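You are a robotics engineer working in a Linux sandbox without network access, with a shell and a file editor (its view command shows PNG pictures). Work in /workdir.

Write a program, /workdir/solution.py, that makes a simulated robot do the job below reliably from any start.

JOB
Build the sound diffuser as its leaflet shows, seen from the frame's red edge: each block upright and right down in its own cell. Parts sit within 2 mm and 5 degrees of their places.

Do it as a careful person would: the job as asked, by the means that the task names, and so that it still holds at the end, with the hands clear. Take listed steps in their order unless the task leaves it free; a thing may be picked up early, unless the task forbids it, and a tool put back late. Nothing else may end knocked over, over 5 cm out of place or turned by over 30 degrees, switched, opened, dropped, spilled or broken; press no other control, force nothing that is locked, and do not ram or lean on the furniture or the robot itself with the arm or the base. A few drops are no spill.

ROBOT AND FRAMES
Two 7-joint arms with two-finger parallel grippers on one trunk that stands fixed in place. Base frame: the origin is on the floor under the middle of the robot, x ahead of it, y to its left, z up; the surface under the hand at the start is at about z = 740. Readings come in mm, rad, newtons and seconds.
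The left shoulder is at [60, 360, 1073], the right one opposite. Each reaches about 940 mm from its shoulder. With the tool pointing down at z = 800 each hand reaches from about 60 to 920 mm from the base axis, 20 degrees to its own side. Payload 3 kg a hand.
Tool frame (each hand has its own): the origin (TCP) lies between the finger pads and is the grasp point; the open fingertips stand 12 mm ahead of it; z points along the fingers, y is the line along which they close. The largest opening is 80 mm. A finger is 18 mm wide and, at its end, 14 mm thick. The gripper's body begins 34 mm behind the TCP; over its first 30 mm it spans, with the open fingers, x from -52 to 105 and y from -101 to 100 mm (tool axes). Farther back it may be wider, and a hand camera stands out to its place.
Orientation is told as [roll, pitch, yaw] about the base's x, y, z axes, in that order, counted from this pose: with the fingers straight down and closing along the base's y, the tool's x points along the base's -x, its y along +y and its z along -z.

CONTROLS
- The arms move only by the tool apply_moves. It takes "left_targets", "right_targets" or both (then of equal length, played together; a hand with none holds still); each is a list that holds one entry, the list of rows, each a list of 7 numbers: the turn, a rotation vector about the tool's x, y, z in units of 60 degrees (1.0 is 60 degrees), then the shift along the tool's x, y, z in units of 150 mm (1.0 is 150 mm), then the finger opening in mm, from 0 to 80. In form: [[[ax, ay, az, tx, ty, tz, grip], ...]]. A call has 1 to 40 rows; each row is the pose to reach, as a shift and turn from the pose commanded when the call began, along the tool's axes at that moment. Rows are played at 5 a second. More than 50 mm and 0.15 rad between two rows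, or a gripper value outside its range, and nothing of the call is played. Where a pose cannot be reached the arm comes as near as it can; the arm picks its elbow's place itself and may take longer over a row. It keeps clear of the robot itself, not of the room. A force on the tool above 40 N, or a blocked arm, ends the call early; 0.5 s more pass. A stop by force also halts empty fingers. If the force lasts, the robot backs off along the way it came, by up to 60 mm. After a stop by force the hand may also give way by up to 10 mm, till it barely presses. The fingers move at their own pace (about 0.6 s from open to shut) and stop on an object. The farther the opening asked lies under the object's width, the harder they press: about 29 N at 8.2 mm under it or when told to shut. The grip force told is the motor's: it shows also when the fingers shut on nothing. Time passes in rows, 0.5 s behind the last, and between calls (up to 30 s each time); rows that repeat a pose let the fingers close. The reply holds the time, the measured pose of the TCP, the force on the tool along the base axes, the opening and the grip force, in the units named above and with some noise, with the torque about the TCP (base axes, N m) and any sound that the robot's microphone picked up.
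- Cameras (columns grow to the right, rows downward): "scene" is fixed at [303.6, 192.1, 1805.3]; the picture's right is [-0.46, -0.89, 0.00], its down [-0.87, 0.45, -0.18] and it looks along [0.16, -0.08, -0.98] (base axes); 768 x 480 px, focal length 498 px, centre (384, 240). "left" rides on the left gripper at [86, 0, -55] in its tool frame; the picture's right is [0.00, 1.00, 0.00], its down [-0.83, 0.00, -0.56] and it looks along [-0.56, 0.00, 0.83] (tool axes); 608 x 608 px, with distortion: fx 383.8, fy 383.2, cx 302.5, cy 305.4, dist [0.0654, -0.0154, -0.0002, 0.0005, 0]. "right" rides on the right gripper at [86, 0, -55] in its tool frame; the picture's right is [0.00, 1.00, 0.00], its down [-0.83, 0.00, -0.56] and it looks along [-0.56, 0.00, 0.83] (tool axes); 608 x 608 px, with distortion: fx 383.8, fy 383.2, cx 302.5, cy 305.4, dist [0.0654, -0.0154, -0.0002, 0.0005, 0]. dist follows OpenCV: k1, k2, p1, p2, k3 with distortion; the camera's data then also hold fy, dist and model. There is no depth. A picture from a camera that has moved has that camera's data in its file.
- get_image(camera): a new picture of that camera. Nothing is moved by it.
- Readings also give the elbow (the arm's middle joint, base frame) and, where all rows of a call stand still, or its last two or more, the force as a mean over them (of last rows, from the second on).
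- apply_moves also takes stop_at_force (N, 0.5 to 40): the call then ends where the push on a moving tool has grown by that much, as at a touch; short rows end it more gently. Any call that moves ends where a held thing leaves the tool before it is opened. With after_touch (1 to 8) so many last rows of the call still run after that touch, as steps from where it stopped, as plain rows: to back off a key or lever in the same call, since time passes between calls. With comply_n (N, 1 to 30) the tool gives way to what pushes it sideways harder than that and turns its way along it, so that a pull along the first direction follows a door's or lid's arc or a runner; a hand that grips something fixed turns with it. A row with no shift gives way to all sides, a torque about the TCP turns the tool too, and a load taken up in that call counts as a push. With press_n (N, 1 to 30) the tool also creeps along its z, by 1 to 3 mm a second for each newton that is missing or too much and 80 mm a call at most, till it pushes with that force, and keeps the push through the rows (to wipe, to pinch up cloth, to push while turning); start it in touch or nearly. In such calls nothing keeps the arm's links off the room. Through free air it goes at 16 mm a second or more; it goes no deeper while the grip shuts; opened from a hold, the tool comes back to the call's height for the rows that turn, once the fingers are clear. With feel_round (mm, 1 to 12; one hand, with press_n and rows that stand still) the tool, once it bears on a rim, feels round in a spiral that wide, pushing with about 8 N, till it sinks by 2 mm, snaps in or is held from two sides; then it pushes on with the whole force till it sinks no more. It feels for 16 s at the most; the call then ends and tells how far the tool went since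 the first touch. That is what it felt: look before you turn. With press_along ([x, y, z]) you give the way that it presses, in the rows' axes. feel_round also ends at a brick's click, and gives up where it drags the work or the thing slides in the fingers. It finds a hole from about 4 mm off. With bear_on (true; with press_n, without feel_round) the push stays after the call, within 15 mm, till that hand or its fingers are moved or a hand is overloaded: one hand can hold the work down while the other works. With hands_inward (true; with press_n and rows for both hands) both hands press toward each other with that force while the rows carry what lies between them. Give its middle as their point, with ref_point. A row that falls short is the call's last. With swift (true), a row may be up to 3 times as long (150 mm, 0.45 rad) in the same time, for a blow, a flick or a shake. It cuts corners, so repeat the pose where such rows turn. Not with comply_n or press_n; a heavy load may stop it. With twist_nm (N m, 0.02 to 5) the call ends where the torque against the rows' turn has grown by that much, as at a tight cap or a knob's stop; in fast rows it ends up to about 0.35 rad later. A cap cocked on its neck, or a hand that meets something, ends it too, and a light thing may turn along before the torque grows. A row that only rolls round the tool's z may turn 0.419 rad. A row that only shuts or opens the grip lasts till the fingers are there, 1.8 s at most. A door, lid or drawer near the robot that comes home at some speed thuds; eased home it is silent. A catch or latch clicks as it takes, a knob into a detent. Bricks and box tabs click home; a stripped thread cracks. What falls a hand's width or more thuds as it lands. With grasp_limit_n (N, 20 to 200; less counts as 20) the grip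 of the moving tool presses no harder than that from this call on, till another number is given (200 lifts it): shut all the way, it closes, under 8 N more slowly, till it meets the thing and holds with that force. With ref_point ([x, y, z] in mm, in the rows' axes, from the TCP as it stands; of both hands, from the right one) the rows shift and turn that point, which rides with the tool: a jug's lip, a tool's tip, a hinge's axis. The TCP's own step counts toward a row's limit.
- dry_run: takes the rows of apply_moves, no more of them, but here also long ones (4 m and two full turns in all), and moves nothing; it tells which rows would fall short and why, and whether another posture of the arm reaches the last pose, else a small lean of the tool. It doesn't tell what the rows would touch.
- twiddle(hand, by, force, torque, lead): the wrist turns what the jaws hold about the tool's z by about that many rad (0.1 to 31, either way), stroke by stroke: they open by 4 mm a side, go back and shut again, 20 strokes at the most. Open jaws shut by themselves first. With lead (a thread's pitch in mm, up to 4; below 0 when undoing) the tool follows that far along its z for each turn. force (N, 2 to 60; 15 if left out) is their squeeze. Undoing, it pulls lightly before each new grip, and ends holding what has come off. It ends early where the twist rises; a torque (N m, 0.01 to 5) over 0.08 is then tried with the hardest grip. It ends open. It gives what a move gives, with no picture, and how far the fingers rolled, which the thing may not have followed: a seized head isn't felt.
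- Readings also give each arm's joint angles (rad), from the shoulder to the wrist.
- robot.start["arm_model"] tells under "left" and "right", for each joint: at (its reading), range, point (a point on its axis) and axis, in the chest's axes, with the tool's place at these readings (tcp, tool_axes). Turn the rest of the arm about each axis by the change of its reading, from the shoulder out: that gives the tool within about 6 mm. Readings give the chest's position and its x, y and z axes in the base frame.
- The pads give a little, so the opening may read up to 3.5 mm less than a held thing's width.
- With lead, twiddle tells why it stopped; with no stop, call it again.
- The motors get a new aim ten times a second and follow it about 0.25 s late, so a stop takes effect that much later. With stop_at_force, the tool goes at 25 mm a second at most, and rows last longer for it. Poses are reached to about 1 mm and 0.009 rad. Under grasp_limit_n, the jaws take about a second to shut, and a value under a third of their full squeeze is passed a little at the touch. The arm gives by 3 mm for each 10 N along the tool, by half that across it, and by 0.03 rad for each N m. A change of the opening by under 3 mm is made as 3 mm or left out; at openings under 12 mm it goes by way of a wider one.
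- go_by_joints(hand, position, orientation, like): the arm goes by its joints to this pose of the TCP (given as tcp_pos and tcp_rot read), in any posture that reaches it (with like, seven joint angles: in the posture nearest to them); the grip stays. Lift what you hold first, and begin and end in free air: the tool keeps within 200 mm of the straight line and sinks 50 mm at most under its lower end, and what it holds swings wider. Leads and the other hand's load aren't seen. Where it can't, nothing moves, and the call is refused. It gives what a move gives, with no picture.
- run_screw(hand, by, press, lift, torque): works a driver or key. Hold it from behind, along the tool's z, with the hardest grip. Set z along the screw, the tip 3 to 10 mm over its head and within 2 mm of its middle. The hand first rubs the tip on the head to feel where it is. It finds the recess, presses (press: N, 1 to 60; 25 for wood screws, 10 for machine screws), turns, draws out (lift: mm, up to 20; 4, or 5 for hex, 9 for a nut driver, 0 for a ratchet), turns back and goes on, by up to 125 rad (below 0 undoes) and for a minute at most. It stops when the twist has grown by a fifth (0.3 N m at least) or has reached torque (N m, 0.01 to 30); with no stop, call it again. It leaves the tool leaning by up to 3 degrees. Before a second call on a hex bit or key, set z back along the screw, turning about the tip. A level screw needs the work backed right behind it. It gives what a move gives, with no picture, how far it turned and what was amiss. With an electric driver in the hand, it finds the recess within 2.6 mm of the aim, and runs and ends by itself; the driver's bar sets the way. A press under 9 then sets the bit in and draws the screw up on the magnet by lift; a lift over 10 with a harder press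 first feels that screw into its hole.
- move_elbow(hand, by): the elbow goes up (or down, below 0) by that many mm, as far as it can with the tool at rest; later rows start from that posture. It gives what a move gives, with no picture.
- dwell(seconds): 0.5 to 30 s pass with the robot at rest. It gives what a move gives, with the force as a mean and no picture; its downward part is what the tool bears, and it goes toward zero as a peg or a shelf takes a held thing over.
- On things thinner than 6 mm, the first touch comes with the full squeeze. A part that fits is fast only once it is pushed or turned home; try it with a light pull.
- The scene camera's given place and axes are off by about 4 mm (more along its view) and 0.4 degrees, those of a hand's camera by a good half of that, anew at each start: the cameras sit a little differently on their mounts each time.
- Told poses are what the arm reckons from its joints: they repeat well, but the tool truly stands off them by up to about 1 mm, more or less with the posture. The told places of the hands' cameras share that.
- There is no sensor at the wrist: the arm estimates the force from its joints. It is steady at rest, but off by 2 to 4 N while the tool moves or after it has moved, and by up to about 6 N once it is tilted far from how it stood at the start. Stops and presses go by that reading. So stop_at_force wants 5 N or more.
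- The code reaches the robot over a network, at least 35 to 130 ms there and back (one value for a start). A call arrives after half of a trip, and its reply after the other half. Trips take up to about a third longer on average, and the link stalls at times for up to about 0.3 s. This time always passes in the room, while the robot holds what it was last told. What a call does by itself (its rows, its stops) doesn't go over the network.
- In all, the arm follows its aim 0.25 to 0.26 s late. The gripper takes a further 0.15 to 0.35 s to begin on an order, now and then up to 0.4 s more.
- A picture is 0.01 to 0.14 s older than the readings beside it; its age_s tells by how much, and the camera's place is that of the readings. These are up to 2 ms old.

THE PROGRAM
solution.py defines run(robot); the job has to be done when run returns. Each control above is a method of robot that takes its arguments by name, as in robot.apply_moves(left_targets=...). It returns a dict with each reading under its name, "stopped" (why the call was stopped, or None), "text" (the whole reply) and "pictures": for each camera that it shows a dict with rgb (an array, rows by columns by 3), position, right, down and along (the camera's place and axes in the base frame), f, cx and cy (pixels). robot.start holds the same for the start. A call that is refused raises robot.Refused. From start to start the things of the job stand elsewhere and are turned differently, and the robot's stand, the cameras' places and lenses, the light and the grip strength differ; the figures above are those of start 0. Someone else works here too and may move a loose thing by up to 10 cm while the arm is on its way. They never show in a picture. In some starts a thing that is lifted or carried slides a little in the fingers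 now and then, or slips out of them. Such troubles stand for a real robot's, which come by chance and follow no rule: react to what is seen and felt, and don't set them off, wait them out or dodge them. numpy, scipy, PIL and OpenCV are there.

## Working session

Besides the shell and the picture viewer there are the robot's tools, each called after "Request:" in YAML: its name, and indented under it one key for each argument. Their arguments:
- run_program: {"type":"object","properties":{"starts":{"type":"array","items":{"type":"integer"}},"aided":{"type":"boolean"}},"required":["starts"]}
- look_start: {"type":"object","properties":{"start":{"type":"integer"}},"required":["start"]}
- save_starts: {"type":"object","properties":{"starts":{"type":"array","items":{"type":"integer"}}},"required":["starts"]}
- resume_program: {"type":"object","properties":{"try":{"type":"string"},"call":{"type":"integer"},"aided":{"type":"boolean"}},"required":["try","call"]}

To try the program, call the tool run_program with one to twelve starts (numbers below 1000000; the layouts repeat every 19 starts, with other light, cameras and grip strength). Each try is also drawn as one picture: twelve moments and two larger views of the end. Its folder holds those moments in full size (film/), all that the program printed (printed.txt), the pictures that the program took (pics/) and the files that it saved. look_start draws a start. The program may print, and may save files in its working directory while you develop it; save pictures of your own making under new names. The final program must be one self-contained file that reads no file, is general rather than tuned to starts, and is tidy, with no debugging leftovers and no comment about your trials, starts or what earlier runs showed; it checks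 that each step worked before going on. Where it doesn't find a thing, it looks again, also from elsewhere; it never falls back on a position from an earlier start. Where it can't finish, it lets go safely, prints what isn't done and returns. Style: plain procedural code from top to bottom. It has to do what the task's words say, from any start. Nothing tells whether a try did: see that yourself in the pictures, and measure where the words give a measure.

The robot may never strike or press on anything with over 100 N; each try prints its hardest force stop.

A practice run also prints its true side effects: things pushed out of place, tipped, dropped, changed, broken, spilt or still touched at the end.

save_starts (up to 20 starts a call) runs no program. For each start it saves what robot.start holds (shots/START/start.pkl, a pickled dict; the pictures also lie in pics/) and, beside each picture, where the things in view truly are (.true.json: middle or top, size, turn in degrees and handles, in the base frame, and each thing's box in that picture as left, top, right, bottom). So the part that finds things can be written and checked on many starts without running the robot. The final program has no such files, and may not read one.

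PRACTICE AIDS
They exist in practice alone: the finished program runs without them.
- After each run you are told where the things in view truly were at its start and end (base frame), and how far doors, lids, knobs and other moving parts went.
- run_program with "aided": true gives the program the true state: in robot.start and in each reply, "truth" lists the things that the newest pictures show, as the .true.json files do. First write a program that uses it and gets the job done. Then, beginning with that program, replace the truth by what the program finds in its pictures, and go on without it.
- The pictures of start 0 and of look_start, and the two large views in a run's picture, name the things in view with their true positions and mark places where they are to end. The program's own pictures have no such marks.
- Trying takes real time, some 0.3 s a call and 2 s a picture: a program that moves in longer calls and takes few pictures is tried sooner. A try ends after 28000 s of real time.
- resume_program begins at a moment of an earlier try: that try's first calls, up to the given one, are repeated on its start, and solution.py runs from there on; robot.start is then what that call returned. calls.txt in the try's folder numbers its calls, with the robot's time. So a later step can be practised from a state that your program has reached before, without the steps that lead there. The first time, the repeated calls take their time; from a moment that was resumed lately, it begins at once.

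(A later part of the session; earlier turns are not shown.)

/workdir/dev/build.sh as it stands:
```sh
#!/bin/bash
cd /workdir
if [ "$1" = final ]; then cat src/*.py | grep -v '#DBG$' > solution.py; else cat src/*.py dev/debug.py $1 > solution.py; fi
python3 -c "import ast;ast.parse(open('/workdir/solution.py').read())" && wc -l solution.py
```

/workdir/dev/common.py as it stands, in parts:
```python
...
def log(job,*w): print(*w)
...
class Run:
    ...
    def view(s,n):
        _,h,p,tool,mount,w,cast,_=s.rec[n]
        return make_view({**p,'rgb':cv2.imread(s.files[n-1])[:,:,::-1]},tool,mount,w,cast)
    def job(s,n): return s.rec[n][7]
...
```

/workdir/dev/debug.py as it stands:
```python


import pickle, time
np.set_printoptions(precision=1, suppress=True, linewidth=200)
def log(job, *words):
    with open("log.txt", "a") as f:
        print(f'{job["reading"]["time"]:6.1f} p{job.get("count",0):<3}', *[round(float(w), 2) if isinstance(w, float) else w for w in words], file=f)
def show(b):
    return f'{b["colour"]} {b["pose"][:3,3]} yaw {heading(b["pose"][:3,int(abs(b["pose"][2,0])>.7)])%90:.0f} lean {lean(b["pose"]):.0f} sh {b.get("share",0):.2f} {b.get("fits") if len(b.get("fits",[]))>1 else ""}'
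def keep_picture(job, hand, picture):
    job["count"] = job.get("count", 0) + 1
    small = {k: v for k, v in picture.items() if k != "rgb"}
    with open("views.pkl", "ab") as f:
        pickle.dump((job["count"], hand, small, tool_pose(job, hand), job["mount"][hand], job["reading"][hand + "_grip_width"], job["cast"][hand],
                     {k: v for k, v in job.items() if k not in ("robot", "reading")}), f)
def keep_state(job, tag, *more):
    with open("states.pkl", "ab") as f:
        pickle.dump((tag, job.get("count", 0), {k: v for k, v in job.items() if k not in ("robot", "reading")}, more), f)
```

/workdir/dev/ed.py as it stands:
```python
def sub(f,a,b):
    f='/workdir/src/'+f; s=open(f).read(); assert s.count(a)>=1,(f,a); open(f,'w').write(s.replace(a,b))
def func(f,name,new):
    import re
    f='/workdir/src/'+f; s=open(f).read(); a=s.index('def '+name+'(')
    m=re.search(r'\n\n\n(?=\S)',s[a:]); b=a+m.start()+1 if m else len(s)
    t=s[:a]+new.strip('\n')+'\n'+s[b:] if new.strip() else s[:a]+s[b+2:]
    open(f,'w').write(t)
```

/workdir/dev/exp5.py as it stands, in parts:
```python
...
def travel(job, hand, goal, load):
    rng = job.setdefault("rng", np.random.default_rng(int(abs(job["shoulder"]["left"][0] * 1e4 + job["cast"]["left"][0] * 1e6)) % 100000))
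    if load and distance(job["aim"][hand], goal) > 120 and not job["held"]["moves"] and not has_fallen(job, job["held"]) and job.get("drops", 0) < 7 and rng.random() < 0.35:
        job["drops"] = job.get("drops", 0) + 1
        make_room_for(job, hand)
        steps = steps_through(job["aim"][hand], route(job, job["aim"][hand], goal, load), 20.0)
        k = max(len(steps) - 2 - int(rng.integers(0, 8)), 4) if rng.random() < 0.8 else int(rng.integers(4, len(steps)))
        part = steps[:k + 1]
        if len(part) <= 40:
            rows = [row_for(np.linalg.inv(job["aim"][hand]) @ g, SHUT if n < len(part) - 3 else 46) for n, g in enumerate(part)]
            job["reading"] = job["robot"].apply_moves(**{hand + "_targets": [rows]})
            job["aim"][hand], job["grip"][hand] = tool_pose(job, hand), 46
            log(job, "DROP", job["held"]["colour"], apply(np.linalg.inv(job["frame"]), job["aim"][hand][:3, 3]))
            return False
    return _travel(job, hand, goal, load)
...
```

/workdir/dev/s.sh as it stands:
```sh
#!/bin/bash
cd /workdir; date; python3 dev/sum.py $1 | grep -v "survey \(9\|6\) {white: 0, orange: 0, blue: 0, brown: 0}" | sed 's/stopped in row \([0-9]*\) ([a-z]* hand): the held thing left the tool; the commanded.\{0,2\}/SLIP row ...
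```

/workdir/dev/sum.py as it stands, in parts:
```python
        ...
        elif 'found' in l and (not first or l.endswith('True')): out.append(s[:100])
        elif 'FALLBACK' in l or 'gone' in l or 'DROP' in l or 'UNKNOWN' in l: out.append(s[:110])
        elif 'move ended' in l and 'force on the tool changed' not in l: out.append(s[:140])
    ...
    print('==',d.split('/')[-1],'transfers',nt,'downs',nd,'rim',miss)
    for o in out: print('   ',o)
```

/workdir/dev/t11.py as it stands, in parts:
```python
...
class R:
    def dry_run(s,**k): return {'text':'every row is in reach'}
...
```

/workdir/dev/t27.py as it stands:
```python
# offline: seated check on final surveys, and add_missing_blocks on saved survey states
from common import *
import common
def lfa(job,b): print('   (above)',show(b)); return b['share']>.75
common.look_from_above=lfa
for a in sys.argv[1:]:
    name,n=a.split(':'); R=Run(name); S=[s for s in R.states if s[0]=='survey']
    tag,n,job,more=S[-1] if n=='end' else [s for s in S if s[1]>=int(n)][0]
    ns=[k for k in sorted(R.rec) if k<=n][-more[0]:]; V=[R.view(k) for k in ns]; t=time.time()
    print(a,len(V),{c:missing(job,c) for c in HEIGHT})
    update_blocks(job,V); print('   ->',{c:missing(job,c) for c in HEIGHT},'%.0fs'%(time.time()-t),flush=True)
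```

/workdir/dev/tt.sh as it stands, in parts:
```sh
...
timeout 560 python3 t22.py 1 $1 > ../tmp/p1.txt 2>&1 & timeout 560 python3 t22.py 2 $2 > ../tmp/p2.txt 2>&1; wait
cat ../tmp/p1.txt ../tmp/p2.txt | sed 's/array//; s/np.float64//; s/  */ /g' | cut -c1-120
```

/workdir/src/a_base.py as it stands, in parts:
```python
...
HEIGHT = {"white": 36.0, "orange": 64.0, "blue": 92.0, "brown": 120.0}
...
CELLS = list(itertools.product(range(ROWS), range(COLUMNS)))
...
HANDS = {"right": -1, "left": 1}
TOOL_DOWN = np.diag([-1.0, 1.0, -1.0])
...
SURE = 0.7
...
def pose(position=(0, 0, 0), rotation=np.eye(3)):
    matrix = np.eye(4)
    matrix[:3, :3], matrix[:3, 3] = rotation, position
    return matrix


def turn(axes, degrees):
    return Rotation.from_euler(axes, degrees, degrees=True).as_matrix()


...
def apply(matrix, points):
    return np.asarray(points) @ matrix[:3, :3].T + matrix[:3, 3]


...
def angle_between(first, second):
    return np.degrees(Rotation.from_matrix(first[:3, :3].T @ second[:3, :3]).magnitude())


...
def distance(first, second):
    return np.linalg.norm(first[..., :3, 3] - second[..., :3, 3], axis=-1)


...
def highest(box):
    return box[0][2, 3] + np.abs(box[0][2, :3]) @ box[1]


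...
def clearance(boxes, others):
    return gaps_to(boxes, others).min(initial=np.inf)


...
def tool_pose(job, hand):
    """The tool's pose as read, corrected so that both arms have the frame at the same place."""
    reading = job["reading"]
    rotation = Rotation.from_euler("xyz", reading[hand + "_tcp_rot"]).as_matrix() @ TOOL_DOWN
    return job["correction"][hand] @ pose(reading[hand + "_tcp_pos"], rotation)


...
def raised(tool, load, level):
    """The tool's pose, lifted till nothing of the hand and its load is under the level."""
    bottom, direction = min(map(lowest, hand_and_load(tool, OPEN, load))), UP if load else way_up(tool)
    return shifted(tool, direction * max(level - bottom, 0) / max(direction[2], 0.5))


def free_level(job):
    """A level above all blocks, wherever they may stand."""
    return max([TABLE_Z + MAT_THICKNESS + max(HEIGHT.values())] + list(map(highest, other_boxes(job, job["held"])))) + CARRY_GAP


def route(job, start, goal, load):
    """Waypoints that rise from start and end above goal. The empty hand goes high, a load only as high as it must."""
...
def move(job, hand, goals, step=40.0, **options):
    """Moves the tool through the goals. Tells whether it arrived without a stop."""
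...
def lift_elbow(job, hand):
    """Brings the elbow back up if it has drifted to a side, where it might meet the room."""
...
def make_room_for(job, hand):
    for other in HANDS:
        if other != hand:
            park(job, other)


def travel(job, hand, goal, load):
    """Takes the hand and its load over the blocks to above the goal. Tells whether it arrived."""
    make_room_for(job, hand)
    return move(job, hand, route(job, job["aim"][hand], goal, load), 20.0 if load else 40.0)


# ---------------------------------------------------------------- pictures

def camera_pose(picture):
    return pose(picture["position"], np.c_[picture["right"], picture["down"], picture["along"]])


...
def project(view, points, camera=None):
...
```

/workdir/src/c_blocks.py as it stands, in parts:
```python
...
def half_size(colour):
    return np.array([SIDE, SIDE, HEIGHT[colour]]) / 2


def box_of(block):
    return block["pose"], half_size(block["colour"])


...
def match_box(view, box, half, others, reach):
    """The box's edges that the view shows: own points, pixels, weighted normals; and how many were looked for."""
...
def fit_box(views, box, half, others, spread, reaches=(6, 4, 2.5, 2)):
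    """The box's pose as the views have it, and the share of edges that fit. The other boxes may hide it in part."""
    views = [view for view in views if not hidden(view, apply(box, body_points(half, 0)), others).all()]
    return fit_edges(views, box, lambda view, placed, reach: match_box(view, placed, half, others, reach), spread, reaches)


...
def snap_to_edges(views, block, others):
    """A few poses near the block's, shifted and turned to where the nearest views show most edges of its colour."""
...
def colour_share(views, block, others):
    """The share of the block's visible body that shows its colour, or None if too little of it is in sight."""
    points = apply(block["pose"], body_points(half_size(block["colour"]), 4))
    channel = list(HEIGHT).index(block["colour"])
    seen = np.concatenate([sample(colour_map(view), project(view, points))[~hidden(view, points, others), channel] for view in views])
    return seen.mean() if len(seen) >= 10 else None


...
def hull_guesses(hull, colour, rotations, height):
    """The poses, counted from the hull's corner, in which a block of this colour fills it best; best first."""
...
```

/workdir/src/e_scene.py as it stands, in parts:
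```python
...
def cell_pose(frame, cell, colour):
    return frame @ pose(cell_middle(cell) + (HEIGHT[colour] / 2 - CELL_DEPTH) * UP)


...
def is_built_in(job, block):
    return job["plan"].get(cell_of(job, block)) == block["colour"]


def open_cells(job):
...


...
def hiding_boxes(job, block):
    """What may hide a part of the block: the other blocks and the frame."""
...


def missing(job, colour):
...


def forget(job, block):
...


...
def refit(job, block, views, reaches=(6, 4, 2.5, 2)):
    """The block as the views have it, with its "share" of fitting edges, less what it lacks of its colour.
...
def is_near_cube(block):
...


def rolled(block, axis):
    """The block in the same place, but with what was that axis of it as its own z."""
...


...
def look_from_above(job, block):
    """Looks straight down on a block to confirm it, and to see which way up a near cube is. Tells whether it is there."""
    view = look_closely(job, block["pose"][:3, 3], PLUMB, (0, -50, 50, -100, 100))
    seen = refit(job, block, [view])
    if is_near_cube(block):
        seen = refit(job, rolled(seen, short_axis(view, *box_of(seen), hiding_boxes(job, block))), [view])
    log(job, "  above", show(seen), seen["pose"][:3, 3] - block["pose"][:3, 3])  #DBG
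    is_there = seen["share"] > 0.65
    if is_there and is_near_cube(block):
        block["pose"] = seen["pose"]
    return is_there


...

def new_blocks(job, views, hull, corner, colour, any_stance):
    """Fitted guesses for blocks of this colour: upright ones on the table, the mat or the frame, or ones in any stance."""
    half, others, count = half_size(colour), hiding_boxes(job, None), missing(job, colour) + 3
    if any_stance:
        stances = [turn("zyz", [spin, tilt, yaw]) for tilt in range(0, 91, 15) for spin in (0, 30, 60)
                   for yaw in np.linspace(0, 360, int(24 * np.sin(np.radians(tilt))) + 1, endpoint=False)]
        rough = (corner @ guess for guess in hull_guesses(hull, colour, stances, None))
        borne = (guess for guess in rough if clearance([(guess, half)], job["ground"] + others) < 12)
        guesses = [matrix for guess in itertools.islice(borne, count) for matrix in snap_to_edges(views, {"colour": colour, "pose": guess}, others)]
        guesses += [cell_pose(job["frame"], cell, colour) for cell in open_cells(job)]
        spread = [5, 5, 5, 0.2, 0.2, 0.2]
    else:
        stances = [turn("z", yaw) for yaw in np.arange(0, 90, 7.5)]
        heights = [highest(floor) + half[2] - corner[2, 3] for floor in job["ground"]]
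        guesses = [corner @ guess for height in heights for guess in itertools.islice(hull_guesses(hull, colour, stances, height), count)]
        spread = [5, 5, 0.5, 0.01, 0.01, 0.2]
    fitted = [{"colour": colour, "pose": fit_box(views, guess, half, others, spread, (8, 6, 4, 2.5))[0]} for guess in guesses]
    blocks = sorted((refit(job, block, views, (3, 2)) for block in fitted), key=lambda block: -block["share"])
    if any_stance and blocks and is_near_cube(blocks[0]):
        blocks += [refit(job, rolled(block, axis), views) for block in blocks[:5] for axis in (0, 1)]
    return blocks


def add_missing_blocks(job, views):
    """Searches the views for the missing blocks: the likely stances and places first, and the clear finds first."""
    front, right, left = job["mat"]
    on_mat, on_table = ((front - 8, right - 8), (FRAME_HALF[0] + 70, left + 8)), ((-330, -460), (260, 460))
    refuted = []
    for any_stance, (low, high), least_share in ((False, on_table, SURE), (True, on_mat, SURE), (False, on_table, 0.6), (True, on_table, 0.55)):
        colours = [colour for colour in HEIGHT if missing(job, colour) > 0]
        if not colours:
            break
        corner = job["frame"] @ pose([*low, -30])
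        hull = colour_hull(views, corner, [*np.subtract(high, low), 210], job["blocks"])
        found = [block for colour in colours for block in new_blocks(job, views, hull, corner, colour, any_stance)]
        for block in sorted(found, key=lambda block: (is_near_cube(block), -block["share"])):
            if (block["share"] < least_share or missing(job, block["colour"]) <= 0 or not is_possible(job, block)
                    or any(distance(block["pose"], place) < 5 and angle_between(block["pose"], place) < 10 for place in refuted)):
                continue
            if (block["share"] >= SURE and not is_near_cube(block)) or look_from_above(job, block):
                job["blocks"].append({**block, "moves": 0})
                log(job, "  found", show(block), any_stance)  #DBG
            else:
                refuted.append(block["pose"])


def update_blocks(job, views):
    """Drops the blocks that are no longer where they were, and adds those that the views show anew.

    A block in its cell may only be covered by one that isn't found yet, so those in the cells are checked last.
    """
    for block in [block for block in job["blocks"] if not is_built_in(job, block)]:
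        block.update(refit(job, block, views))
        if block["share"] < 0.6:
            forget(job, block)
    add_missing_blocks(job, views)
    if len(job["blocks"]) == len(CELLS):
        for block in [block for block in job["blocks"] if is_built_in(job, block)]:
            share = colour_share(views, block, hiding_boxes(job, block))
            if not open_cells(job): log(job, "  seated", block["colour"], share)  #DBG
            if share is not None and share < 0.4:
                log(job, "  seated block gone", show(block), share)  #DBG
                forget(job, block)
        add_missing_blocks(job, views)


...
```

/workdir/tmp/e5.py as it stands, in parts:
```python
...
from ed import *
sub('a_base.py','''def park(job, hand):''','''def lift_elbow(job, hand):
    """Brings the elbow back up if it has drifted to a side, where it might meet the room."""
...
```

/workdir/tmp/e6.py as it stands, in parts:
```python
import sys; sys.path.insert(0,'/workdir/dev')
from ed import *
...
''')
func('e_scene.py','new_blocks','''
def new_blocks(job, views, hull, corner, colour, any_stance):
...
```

```bash
cd /workdir; python3 - <<'EOF'
s=open('dev/sum.py').read()
s=s.replace("    for o in out: print('   ',o)","""    last=None
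    for o in out:
        k=' '.join(o.split()[2:5]) if 'move ended' in o and 'stopped' not in o else None
        if 'move ended' in o and 'stopped' not in o and max(abs(float(x)) for x in re.findall(r'\\[(.*?)\\]',o)[0].split())<7: continue
        if 'found' in o and 'lean 0' in o and o.endswith('False') and float(o.split('sh ')[1].split()[0])>.75: continue
        if k and k==last: continue
        last=k; print('   ',o)""")
open('dev/sum.py','w').write(s)
EOF
sed -i 's/rng.integers(4, len(steps))/rng.integers(4, max(len(steps), 5))/' dev/exp5.py
sed -n '/^ 190.1/,/^ 319.5/p' runs/025_start1/log.txt | grep above | cut -c1-110; sed -n '/^ 309.3/,/^ 381.1/p' runs/025_start12/log.txt | grep above | cut -c1-110;  sed -n '/^ 691.2/,/^ 702.8/p' runs/025_start2/log.txt | cut -c1-170; sed -n '/^ 66[0-9]/,/^ 681.8/p' runs/025_start4/log.txt | cut -c1-170; awk '$2>692 && $2<704' runs/025_start2/calls.txt
```

```text
 232.0 p49    above white [ 646.5 -310.6  790.5] yaw 26 lean 0 sh 0.50  [ 0.7 -0.7 -0. ]
 240.8 p50    above white [ 646.4 -310.6  790.5] yaw 26 lean 0 sh 0.54  [ 0.6 -0.7 -0. ]
 242.2 p51    above white [ 646.5 -310.7  790.5] yaw 26 lean 0 sh 0.50  [ 0.4 -0.2 -1. ]
 243.6 p52    above white [ 646.7 -310.5  790.5] yaw 26 lean 0 sh 0.46  [ 1.7 -0.4 -1. ]
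 245.0 p53    above white [ 646.4 -310.6  790.5] yaw 26 lean 0 sh 0.54  [ 0.2 -0.1 -1. ]
 246.4 p54    above white [ 646.6 -310.6  790.5] yaw 26 lean 0 sh 0.46  [ 1.6 -0.5 -1. ]
 300.5 p63    above white [ 646.5 -310.6  790.5] yaw 26 lean 0 sh 0.50  [ 0.7 -0.7 -0. ]
 314.7 p64    above white [ 646.4 -310.6  790.5] yaw 26 lean 0 sh 0.46  [ 0.6 -0.6 -0. ]
 316.1 p65    above white [ 646.5 -310.3  790.5] yaw 26 lean 0 sh 0.50  [ 0.3  0.  -1. ]
 317.1 p66    above white [ 646.5 -310.4  790.5] yaw 26 lean 0 sh 0.50  [ 0.4  0.  -1. ]
 318.5 p67    above white [ 646.5 -310.5  790.5] yaw 26 lean 0 sh 0.46  [ 1.4 -0.4 -1. ]
 319.5 p68    above white [ 646.4 -310.4  790.5] yaw 26 lean 0 sh 0.46  [ 1.4 -0.4 -1. ]
 347.4 p69    above white [ 670.4 -198.   790.6] yaw 75 lean 0 sh 0.57  [ 0.3  0.1 -0. ]
 357.4 p70    above white [ 670.5 -198.   790.6] yaw 75 lean 0 sh 0.57  [ 0.5  0.  -0.3]
 358.4 p71    above white [ 670.5 -198.   790.6] yaw 75 lean 0 sh 0.57  [ 0.5  0.  -0.3]
 359.7 p72    above white [ 670.6 -197.8  790.6] yaw 75 lean 0 sh 0.57  [ 0.8  0.1 -1. ]
 361.0 p73    above white [ 670.6 -197.7  790.6] yaw 75 lean 0 sh 0.57  [ 0.7 -0.3 -1. ]
 374.6 p74    above white [ 670.4 -198.2  790.6] yaw 75 lean 0 sh 0.64  [ 0.4 -0.2 -0. ]
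 375.9 p75    above white [ 670.7 -198.1  790.6] yaw 75 lean 0 sh 0.57  [ 0.9 -0.1 -1. ]
 377.3 p76    above white [ 670.7 -198.1  790.6] yaw 75 lean 0 sh 0.57  [ 1.  0. -1.]
 379.8 p77    above white [ 384.9 -363.4  775.2] yaw 89 lean 55 sh 0.18  [-0.7 -2.6  1. ]
 381.1 p78    above white [ 386.3 -361.4  774.6] yaw 14 lean 43 sh 0.23  [ 0.8 -1.5  0.8]
 691.2 p151   hold 0.55 SLID 0.86 -6 10 [ 5.3 -0.   5.8] [-0.  -7.6  0. ]
 692.9 p151 move ended left stopped in row 5 (left hand): the force on the tool changed by as much as w [ 0.  -0.2  1.2] 0.25
 692.9 p151   down [-1.6 -0.2 -7.8] [-1.0, 2.2, 2.1]
 695.6 p152   look orange [ 320.6 -163.3  782.7] yaw 90 lean 0 sh 0.97  [-0.3 -0.2 -0. ]
 698.5 p152 settling left [ -12.1 -411.5  -95.1]
 699.8 p152 move ended left  [ -11.9 -411.4  -95.1] 30.1
 700.7 p152   elbow left [80.0, 609.0, 1282.9] [80.0, 609.0, 1282.9] None [0. 0. 0.]
 700.7 p152 TRANSFER right orange [ 320.6 -163.3  782.7] yaw 90 lean 0 sh 0.97  grasp [  0.  -0. -21.] yaw 0 tilt 0 to (1, 5) 90
 701.5 p152 settling left [ -11.9 -411.4  -95.1]
 702.8 p152 move ended left  [ -11.9 -411.4  -95.1] 30.1
 660.0 p121   grip 37.8 27.0 [-0.1  0.9  0.1]
 665.1 p122   hold 1.0  0.98 0 0 [0.4 0.5 0.2] [-0.1  0.   0.3]
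 668.5 p123   hold 1.0  1.0 0 0 [ 0.4 -0.   0.2] [-0.1  0.2  0. ]
 670.5 p123 move ended left stopped in row 6 (left hand): the force on the tool changed by as much as w [-0.2  0.4  8. ] 0.42
 670.5 p123   down [-0.2  0.6 -1. ] [0.2, -0.1, 0.6]
 674.5 p123   elbow left [-115.2, 145.2, 1246.0] [-62.0, 162.0, 1301.9] None [ 0.6  0.8 -0.4]
 674.5 p124   hidden
 674.5 p124 dry run left [368.1  46.7 831.4] [ 523.6 -158.9  840.4] left hand would fall short: row 7, 8 (row 7: joint 1 at its end (1 is at the shoulder); short by 71.0 
 676.9 p124 settling left [  27.7 -569.8  -96.2]
 678.3 p124 move ended left  [  27.7 -569.9  -96.2] 60.04
 679.3 p124   elbow left [-164.9, 209.0, 1255.1] [-162.1, 210.0, 1260.1] None [-0.  -0.1  0.1]
 679.3 p124 TRANSFER right blue [ 370.9 -132.9  796.4] yaw 90 lean 0 sh 0.92  grasp [ 0.  0. 35.] yaw 0 tilt 0 to (1, 2) 0
 680.3 p124 settling left [  27.9 -568.1  -96.6]
 681.8 p124 move ended left  [  27.8 -568.1  -96.5] 60.04
437 692.9 s apply_moves
438 694.1 s apply_moves
439 695.6 s apply_moves
440 695.7 s get_image
441 698.5 s apply_moves
442 699.8 s dwell
443 700.7 s move_elbow
444 700.7 s dry_run
445 701.5 s apply_moves
446 702.8 s dwell
447 703.6 s move_elbow
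```

```bash
cd /workdir; cat > dev/t29.py <<'EOF'
from common import *
ims=[]
for name,n,p,yaw in (('025_start1',49,[646.5,-310.6,790.5],26),('025_start12',69,[670.4,-198,790.6],75),('025_start4',47,[363.2,135.8,768.4],14)):
    R=Run(name); v=R.view(n); job=R.job(n); b={'colour':'white','pose':pose(p,turn('z',yaw))}
    s=refit(job,b,[v]); print(show(s),colour_share([v],s,hiding_boxes(job,None)))
    own,pix,nor,cnt=match_box(v,*box_of(s),hiding_boxes(job,None),2); print(len(own),cnt,((project(v,apply(s['pose'],own))-pix)*nor).sum(1).round(1))
    u=project(v,b['pose'][:3,3]).astype(int); im=(255*(np.clip(v['rgb'],0,255)/255)**.7).astype(np.uint8)[:,:,::-1]
    im=cv2.resize(im[u[1]-70:u[1]+70,u[0]-70:u[0]+70],None,fx=3,fy=3)
    for q in pix: cv2.circle(im,tuple(((q-u+70.5)*3).astype(int).tolist()),1,(0,0,255),-1)
    ims.append(im)
cv2.imwrite('/workdir/tmp/a.png',np.hstack(ims))
EOF
cd dev; python3 t29.py; cd ..; python3 -c "
import pickle
s=pickle.load(open('shots/0/start.pkl','rb')); print({h:s['arm_model'][h]['range'] for h in ('left','right')})"
cat > solution.py <<'EOF'
import numpy as np
def run(robot):
    def say(r):
        print(r["time"], r["stopped"], r["left_elbow"], r["left_tcp_pos"], r["left_tcp_rot"], r["left_joint angles"], r["text"].split("stops so far")[0].split("right_elbow")[1][25:200])
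    say(robot.start)
    print(robot.dry_run(left_targets=[[[0,0,0,0,0,-.3,48]]])["text"][:400])
    try:
        say(robot.go_by_joints(hand="left", position=[330,580,1090], orientation=[0,0,0], like=[0,-0.4,0,2.4,0,1.0,0]))
    except robot.Refused as e: print("refused", e)
EOF
```

```text
white [ 646.51 -310.63  790.5 ] yaw 26 lean 0 sh 0.50  1.0
27 28 [ 1.6  1.3  1.4  1.5  1.6  1.4 -0.1 -0.3 -0.2 -0.  -0.2 -0.1 -0.2 -0.1 -0.3 -0.3 -0.3 -0.3 -1.  -0.8  0.3  1.5  1.4  1.5  1.7  1.7  1.6]
white [ 670.36 -197.98  790.56] yaw 75 lean 0 sh 0.57  1.0
28 28 [ 0.5  0.8  1.5  1.5  1.7  1.5  1.6 -0.9 -0.6 -0.  -0.1 -0.4 -0.3 -0.3 -1.2 -1.3 -1.2 -1.3 -1.4 -1.2 -1.3  0.1  0.3  0.3  0.4  0.4  0.5  0.3]
white [363.2  135.8  768.44] yaw 14 lean 0 sh -0.60  None
0 0 []
{'left': [[-2.86234, 2.86234], [-1.72788, 1.72788], [-2.86234, 2.86234], [0.10472, 3.03687], [-2.86234, 2.86234], [-0.57596, 3.12414], [-3.64774, 2.07694]], 'right': [[-2.86234, 2.86234], [-1.72788, 1.72788], [-2.86234, 2.86234], [0.10472, 3.03687], [-2.86234, 2.86234], [-0.57596, 3.12414], [-3.64774, 2.07694]]}
```

View /workdir/tmp/a.png

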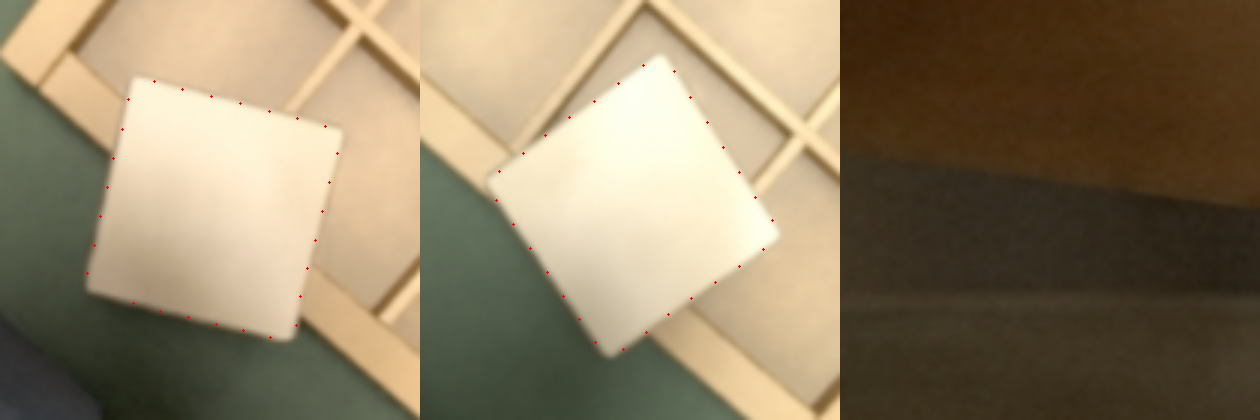

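Request:
resume_program:
  try: "025_start2"
  call: 442
  aided: true

```text
start 2: the program ran to its end; ended at 703 s after 2 calls; force stops 0; side effects: none; picture: runs/026_start2/film.png
truly, at the start (base frame, mm): white diffuser block middle [325.0, 80.0, 768.0], turned 176.0 degrees; white diffuser block middle [346.0, -108.0, 768.0], turned -151.0 degrees; white diffuser block middle [290.0, 248.0, 768.0], turned 164.0 degrees; white diffuser block middle [347.0, -205.0, 768.0], turned 99.0 degrees; orange diffuser block middle [336.0, 168.0, 782.0], turned -87.0 degrees; orange diffuser block middle [336.0, -302.0, 782.0], turned -93.0 degrees; orange diffuser block middle [411.0, 242.0, 782.0], turned -90.0 degrees; orange diffuser block middle [411.0, -228.0, 782.0], turned -87.0 degrees; orange diffuser block middle [411.0, 168.0, 782.0], turned -94.0 degrees; blue diffuser block middle [411.0, -302.0, 796.0], turned -90.0 degrees; blue diffuser block middle [486.0, 242.0, 796.0], turned -87.0 degrees; blue diffuser block middle [486.0, -228.0, 796.0], turned -94.0 degrees; blue diffuser block middle [486.0, 168.0, 796.0], turned -90.0 degrees; blue diffuser block middle [486.0, -302.0, 796.0], turned -87.0 degrees; brown diffuser block middle [561.0, 242.0, 810.0], turned -94.0 degrees; brown diffuser block middle [561.0, -228.0, 810.0], turned -90.0 degrees
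truly, at the end (base frame, mm): white diffuser block middle [516.0, -9.0, 777.0], turned 90.0 degrees; white diffuser block middle [474.0, -51.0, 777.0], turned -179.0 degrees; white diffuser block middle [559.0, 34.0, 777.0], turned 90.0 degrees; white diffuser block middle [559.0, -136.0, 777.0], turned 91.0 degrees; orange diffuser block middle [559.0, -51.0, 791.0], turned -90.0 degrees; orange diffuser block middle [517.0, -136.0, 791.0], turned -180.0 degrees; orange diffuser block middle [321.0, -163.0, 782.0], turned 90.0 degrees; orange diffuser block middle [475.0, -93.0, 791.0], turned -90.0 degrees; orange diffuser block middle [474.0, 33.0, 791.0], turned -90.0 degrees; blue diffuser block middle [411.0, -302.0, 796.0], turned -90.0 degrees; blue diffuser block middle [486.0, 242.0, 796.0], turned -87.0 degrees; blue diffuser block middle [486.0, -228.0, 796.0], turned -94.0 degrees; blue diffuser block middle [321.0, 256.0, 796.0], turned 1.0 degrees; blue diffuser block middle [486.0, -302.0, 796.0], turned -87.0 degrees; brown diffuser block middle [561.0, 242.0, 810.0], turned -94.0 degrees; brown diffuser block middle [561.0, -228.0, 810.0], turned -90.0 degrees
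699.8 None [80.1, 608.8, 1283.1] [318.2, 169.3, 994.5] [0.0, -0.526, -0.003] [1.422, -1.047, -0.75, 3.032, -1.3, 1.077, 1.607] 
chest position: [-0.1, 0.1, 1072.9]
chest axes: [[1.0, 0.0, 0.0], [0.0, 1.0, 0.0], [0.0, 0.0, 1.0]]
every row is in reach
703.4 None [-86.0, 351.0, 1365.0] [329.9, 579.9, 1090.4] [0.002, 0.0, -0.002] [-0.269, -0.695, -0.367, 2.621, -0.251, 1.19, -0.461] 
chest position: [-0.1, 0.1, 1072.9]
chest axes: [[1.0, 0.0, 0.0], [0.0, 1.0, 0.0], [0.0, 0.0, 1.0]]
```

```bash
cd /workdir; cat > tmp/e7.py <<'EOF'
import sys; sys.path.insert(0,'/workdir/dev')
from ed import *
func('a_base.py','park','''
def rest_pose(hand):
    return pose([330, HANDS[hand] * 580, 1090], TOOL_DOWN)


def unwind(job, hand):
    """Takes an empty hand whose arm is at the end of a joint to its resting place, in the posture that it began with."""
    robot = job["robot"]
    move(job, hand, [raised(job["aim"][hand], [], free_level(job) + 60)])
    try:
        job["reading"] = robot.go_by_joints(hand=hand, position=rest_pose(hand)[:3, 3].tolist(), orientation=[0, 0, 0],
                                            like=robot.start[hand + "_joint angles"])
    except robot.Refused as refusal:
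        print(f"The {hand} arm couldn't be unwound: {refusal}")
    job["aim"][hand] = tool_pose(job, hand)
    log(job, "  UNWOUND", hand, job["aim"][hand][:3, 3], job["reading"]["stopped"])  #DBG


def park(job, hand):
    if distance(job["aim"][hand], rest_pose(hand)) > 30:
        if not move(job, hand, route(job, job["aim"][hand], rest_pose(hand), [])):
            unwind(job, hand)
        lift_elbow(job, hand)
''')
func('a_base.py','travel','''
def travel(job, hand, goal, load):
    """Takes the hand and its load over the blocks to above the goal. Tells whether it arrived."""
    make_room_for(job, hand)
    if move(job, hand, route(job, job["aim"][hand], goal, load), 20.0 if load else 40.0):
        return True
    if load:
        return False
    unwind(job, hand)
    return move(job, hand, route(job, job["aim"][hand], goal, load))
''')
sub('e_scene.py','is_there = seen["share"] > 0.65','is_there = seen["share"] + block["share"] > 1.2')
func('e_scene.py','new_blocks','''
def fitted_freely(job, views, colour, guesses):
    """Blocks of this colour, fitted in any stance from each of the guessed poses."""
    half, others = half_size(colour), hiding_boxes(job, None)
    poses = [fit_box(views, guess, half, others, [5, 5, 5, 0.2, 0.2, 0.2], (8, 6, 4, 2.5))[0] for guess in guesses]
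    return sorted((refit(job, {"colour": colour, "pose": matrix}, views, (3, 2)) for matrix in poses), key=lambda block: -block["share"])


def standing_blocks(job, views, hull, corner, colour):
    """Fitted guesses for blocks of this colour that stand upright on the table, the mat or the frame."""
    stances, blocks = [turn("z", yaw) for yaw in np.arange(0, 90, 7.5)], []
    for floor in job["ground"]:
        guesses = hull_guesses(hull, colour, stances, highest(floor) + HEIGHT[colour] / 2 - corner[2, 3])
        for guess in itertools.islice(guesses, missing(job, colour) + 3):
            matrix, _ = fit_box(views, corner @ guess, half_size(colour), hiding_boxes(job, None), [5, 5, 0.5, 0.01, 0.01, 0.2], (8, 6, 4, 2.5))
            blocks.append(refit(job, {"colour": colour, "pose": matrix}, views, (3, 2)))
    return blocks


def fallen_blocks(job, views, hull, corner, colour):
    """Fitted guesses for blocks of this colour in any stance, or in an open cell."""
    others = hiding_boxes(job, None)
    stances = [turn("zyz", [spin, tilt, yaw]) for tilt in range(0, 91, 15) for spin in (0, 30, 60)
               for yaw in np.linspace(0, 360, int(24 * np.sin(np.radians(tilt))) + 1, endpoint=False)]
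    rough = ({"colour": colour, "pose": corner @ guess} for guess in hull_guesses(hull, colour, stances, None))
    borne = (block for block in rough if clearance([box_of(block)], job["ground"] + others) < 12)
    guesses = [guess for block in itertools.islice(borne, missing(job, colour) + 3) for guess in snap_to_edges(views, block, others)]
    blocks = fitted_freely(job, views, colour, guesses + [cell_pose(job["frame"], cell, colour) for cell in open_cells(job)])
    return blocks + [refit(job, rolled(block, axis), views) for block in blocks[:5] if is_near_cube(block) for axis in (0, 1)]


def is_same_place(first, second):
    """Whether two poses agree, whichever axis is which."""
    return distance(first, second) < 5 and np.abs(first[:3, :3].T @ second[:3, :3]).max(0).min() > 0.985
''')
sub('e_scene.py','''    for any_stance, (low, high), least_share in ((False, on_table, SURE), (True, on_mat, SURE), (False, on_table, 0.6), (True, on_table, 0.55)):''',
'''    for search, (low, high), least_share in ((standing_blocks, on_table, SURE), (fallen_blocks, on_mat, SURE),
                                             (standing_blocks, on_table, 0.6), (fallen_blocks, on_table, 0.55)):''')
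sub('e_scene.py','new_blocks(job, views, hull, corner, colour, any_stance)]','search(job, views, hull, corner, colour)]')
sub('e_scene.py','any(distance(block["pose"], place) < 5 and angle_between(block["pose"], place) < 10 for place in refuted)','any(is_same_place(block["pose"], place) for place in refuted)')
sub('e_scene.py','show(block), any_stance)','show(block), search is fallen_blocks)')
func('e_scene.py','update_blocks','''
def check_seat(job, block, views):
    """Forgets a built-in block whose cell doesn't show its colour, and corrects one that is clearly seen to stand askew."""
    others = hiding_boxes(job, block)
    share = colour_share(views, block, others)
    if share is None:
        return
    seated = refit(job, block, views)
    if not open_cells(job): log(job, "  seated", block["colour"], share, seated["share"])  #DBG
    if share < 0.4:
        log(job, "  seated block gone", show(block), share)  #DBG
        forget(job, block)
    elif seated["share"] < 0.6:
        without = {**job, "blocks": [other for other in job["blocks"] if other is not block]}
        askew = fitted_freely(without, views, block["colour"], snap_to_edges(views, block, others))[0]
        log(job, "  askew?", show(seated), show(askew))  #DBG
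        if askew["share"] > max(SURE, seated["share"] + 0.2) and not is_near_cube(block):
            log(job, "  seated block gone askew", show(askew))  #DBG
            block.update(askew, moves=0)


def update_blocks(job, views):
    """Drops the blocks that are no longer where they were, and adds those that the views show anew.

    A block in its cell may only be covered by one that isn't found yet, so those in the cells are checked last.
    """
    for block in [block for block in job["blocks"] if not is_built_in(job, block)]:
        block.update(refit(job, block, views))
        if block["share"] < 0.6:
            forget(job, block)
    add_missing_blocks(job, views)
    if len(job["blocks"]) == len(CELLS):
        for block in [block for block in job["blocks"] if is_built_in(job, block)]:
            check_seat(job, block, views)
        add_missing_blocks(job, views)
''')
EOF
python3 tmp/e7.py; sed -i "s/elif 'FALLBACK' in l or/elif 'UNWOUND' in l or 'FALLBACK' in l or/" dev/sum.py; cd dev; export OMP_NUM_THREADS=1; (python3 t27.py 025_start2:216 025_start2:end 025_start3:end 025_start12:end 022_start17:end 022_start18:end > ../tmp/p1.txt 2>&1 &  python3 t27.py 019_start18:178 019_start12:40 025_start2:109 025_start12:192 022_start18:175 016_start9:end > ../tmp/p2.txt 2>&1; wait); cat ../tmp/p1.txt ../tmp/p2.txt | sed "s/'//g; s/np.float64//; s/  */ /g" | awk '/seated [a-z]* [01]/{ if ($4>0.7) next } {print}' | cut -c1-150
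```

```text
025_start2:216 9 {white: 0, orange: 0, blue: 0, brown: 1}
 found brown [505.82 153.02 769.73] yaw 86 lean 90 sh 0.97 True
 askew? brown [472.74 75.76 819.74] yaw 3 lean 0 sh 0.35 brown [466.31 75.64 821.76] yaw 0 lean 8 sh 0.91 
 seated block gone askew brown [466.31 75.64 821.76] yaw 0 lean 8 sh 0.91 
 -> {white: 0, orange: 0, blue: 0, brown: 0} 15s
025_start2:end 9 {white: 0, orange: 0, blue: 0, brown: 0}
 -> {white: 0, orange: 0, blue: 0, brown: 0} 2s
025_start3:end 9 {white: 0, orange: 0, blue: 0, brown: 0}
 -> {white: 0, orange: 0, blue: 0, brown: 0} 2s
025_start12:end 9 {white: 0, orange: 0, blue: 0, brown: 0}
 -> {white: 0, orange: 0, blue: 0, brown: 0} 2s
022_start17:end 9 {white: 0, orange: 0, blue: 0, brown: 0}
 -> {white: 0, orange: 0, blue: 0, brown: 0} 2s
022_start18:end 6 {white: 0, orange: 0, blue: 0, brown: 0}
 -> {white: 0, orange: 0, blue: 0, brown: 0} 1s
019_start18:178 9 {white: 0, orange: 0, blue: 0, brown: 1}
 found brown [484.25 74.79 826.63] yaw 90 lean 17 sh 0.93 True
 -> {white: 0, orange: 0, blue: 0, brown: 0} 14s
019_start12:40 9 {white: 0, orange: 0, blue: 0, brown: 1}
 found brown [ 638.67 -146.94 803.92] yaw 40 lean 74 sh 0.94 True
 -> {white: 0, orange: 0, blue: 0, brown: 0} 15s
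025_start2:109 9 {white: 0, orange: 1, blue: 0, brown: 0}
 found orange [493.43 138.54 787.08] yaw 3 lean 40 sh 0.96 True
 found blue [485.02 249.26 798.13] yaw 3 lean 9 sh 0.75 True
 found blue [485.07 195.19 799.25] yaw 3 lean 31 sh 0.93 True
 -> {white: 0, orange: 0, blue: 0, brown: 0} 36s
025_start12:192 9 {white: 0, orange: 0, blue: 1, brown: 0}
 found blue [717.36 35.08 814.11] yaw 2 lean 19 sh 0.97 True
 -> {white: 0, orange: 0, blue: 0, brown: 0} 13s
022_start18:175 9 {white: 0, orange: 0, blue: 1, brown: 0}
 found blue [519.16 -69.63 822.51] yaw 11 lean 71 sh 0.96 True
 -> {white: 0, orange: 0, blue: 0, brown: 0} 15s
016_start9:end 6 {white: 0, orange: 0, blue: 0, brown: 0}
 seated orange 0.88999003 0.4375
 askew? orange [ 712.96 -151.24 791.38] yaw 0 lean 0 sh 0.44 orange [ 717.22 -143.56 796.23] yaw 20 lean 21 sh 0.67 
 -> {white: 0, orange: 0, blue: 0, brown: 0} 2s
```

```bash
cd /workdir; sed -i 's/if askew\["share"\] > max(SURE, seated\["share"\] + 0.2) and not is_near_cube(block):/if askew["share"] > 0.8 and not is_near_cube(block):/' src/e_scene.py; dev/build.sh dev/exp5.py
```

```text
1530 solution.py
```

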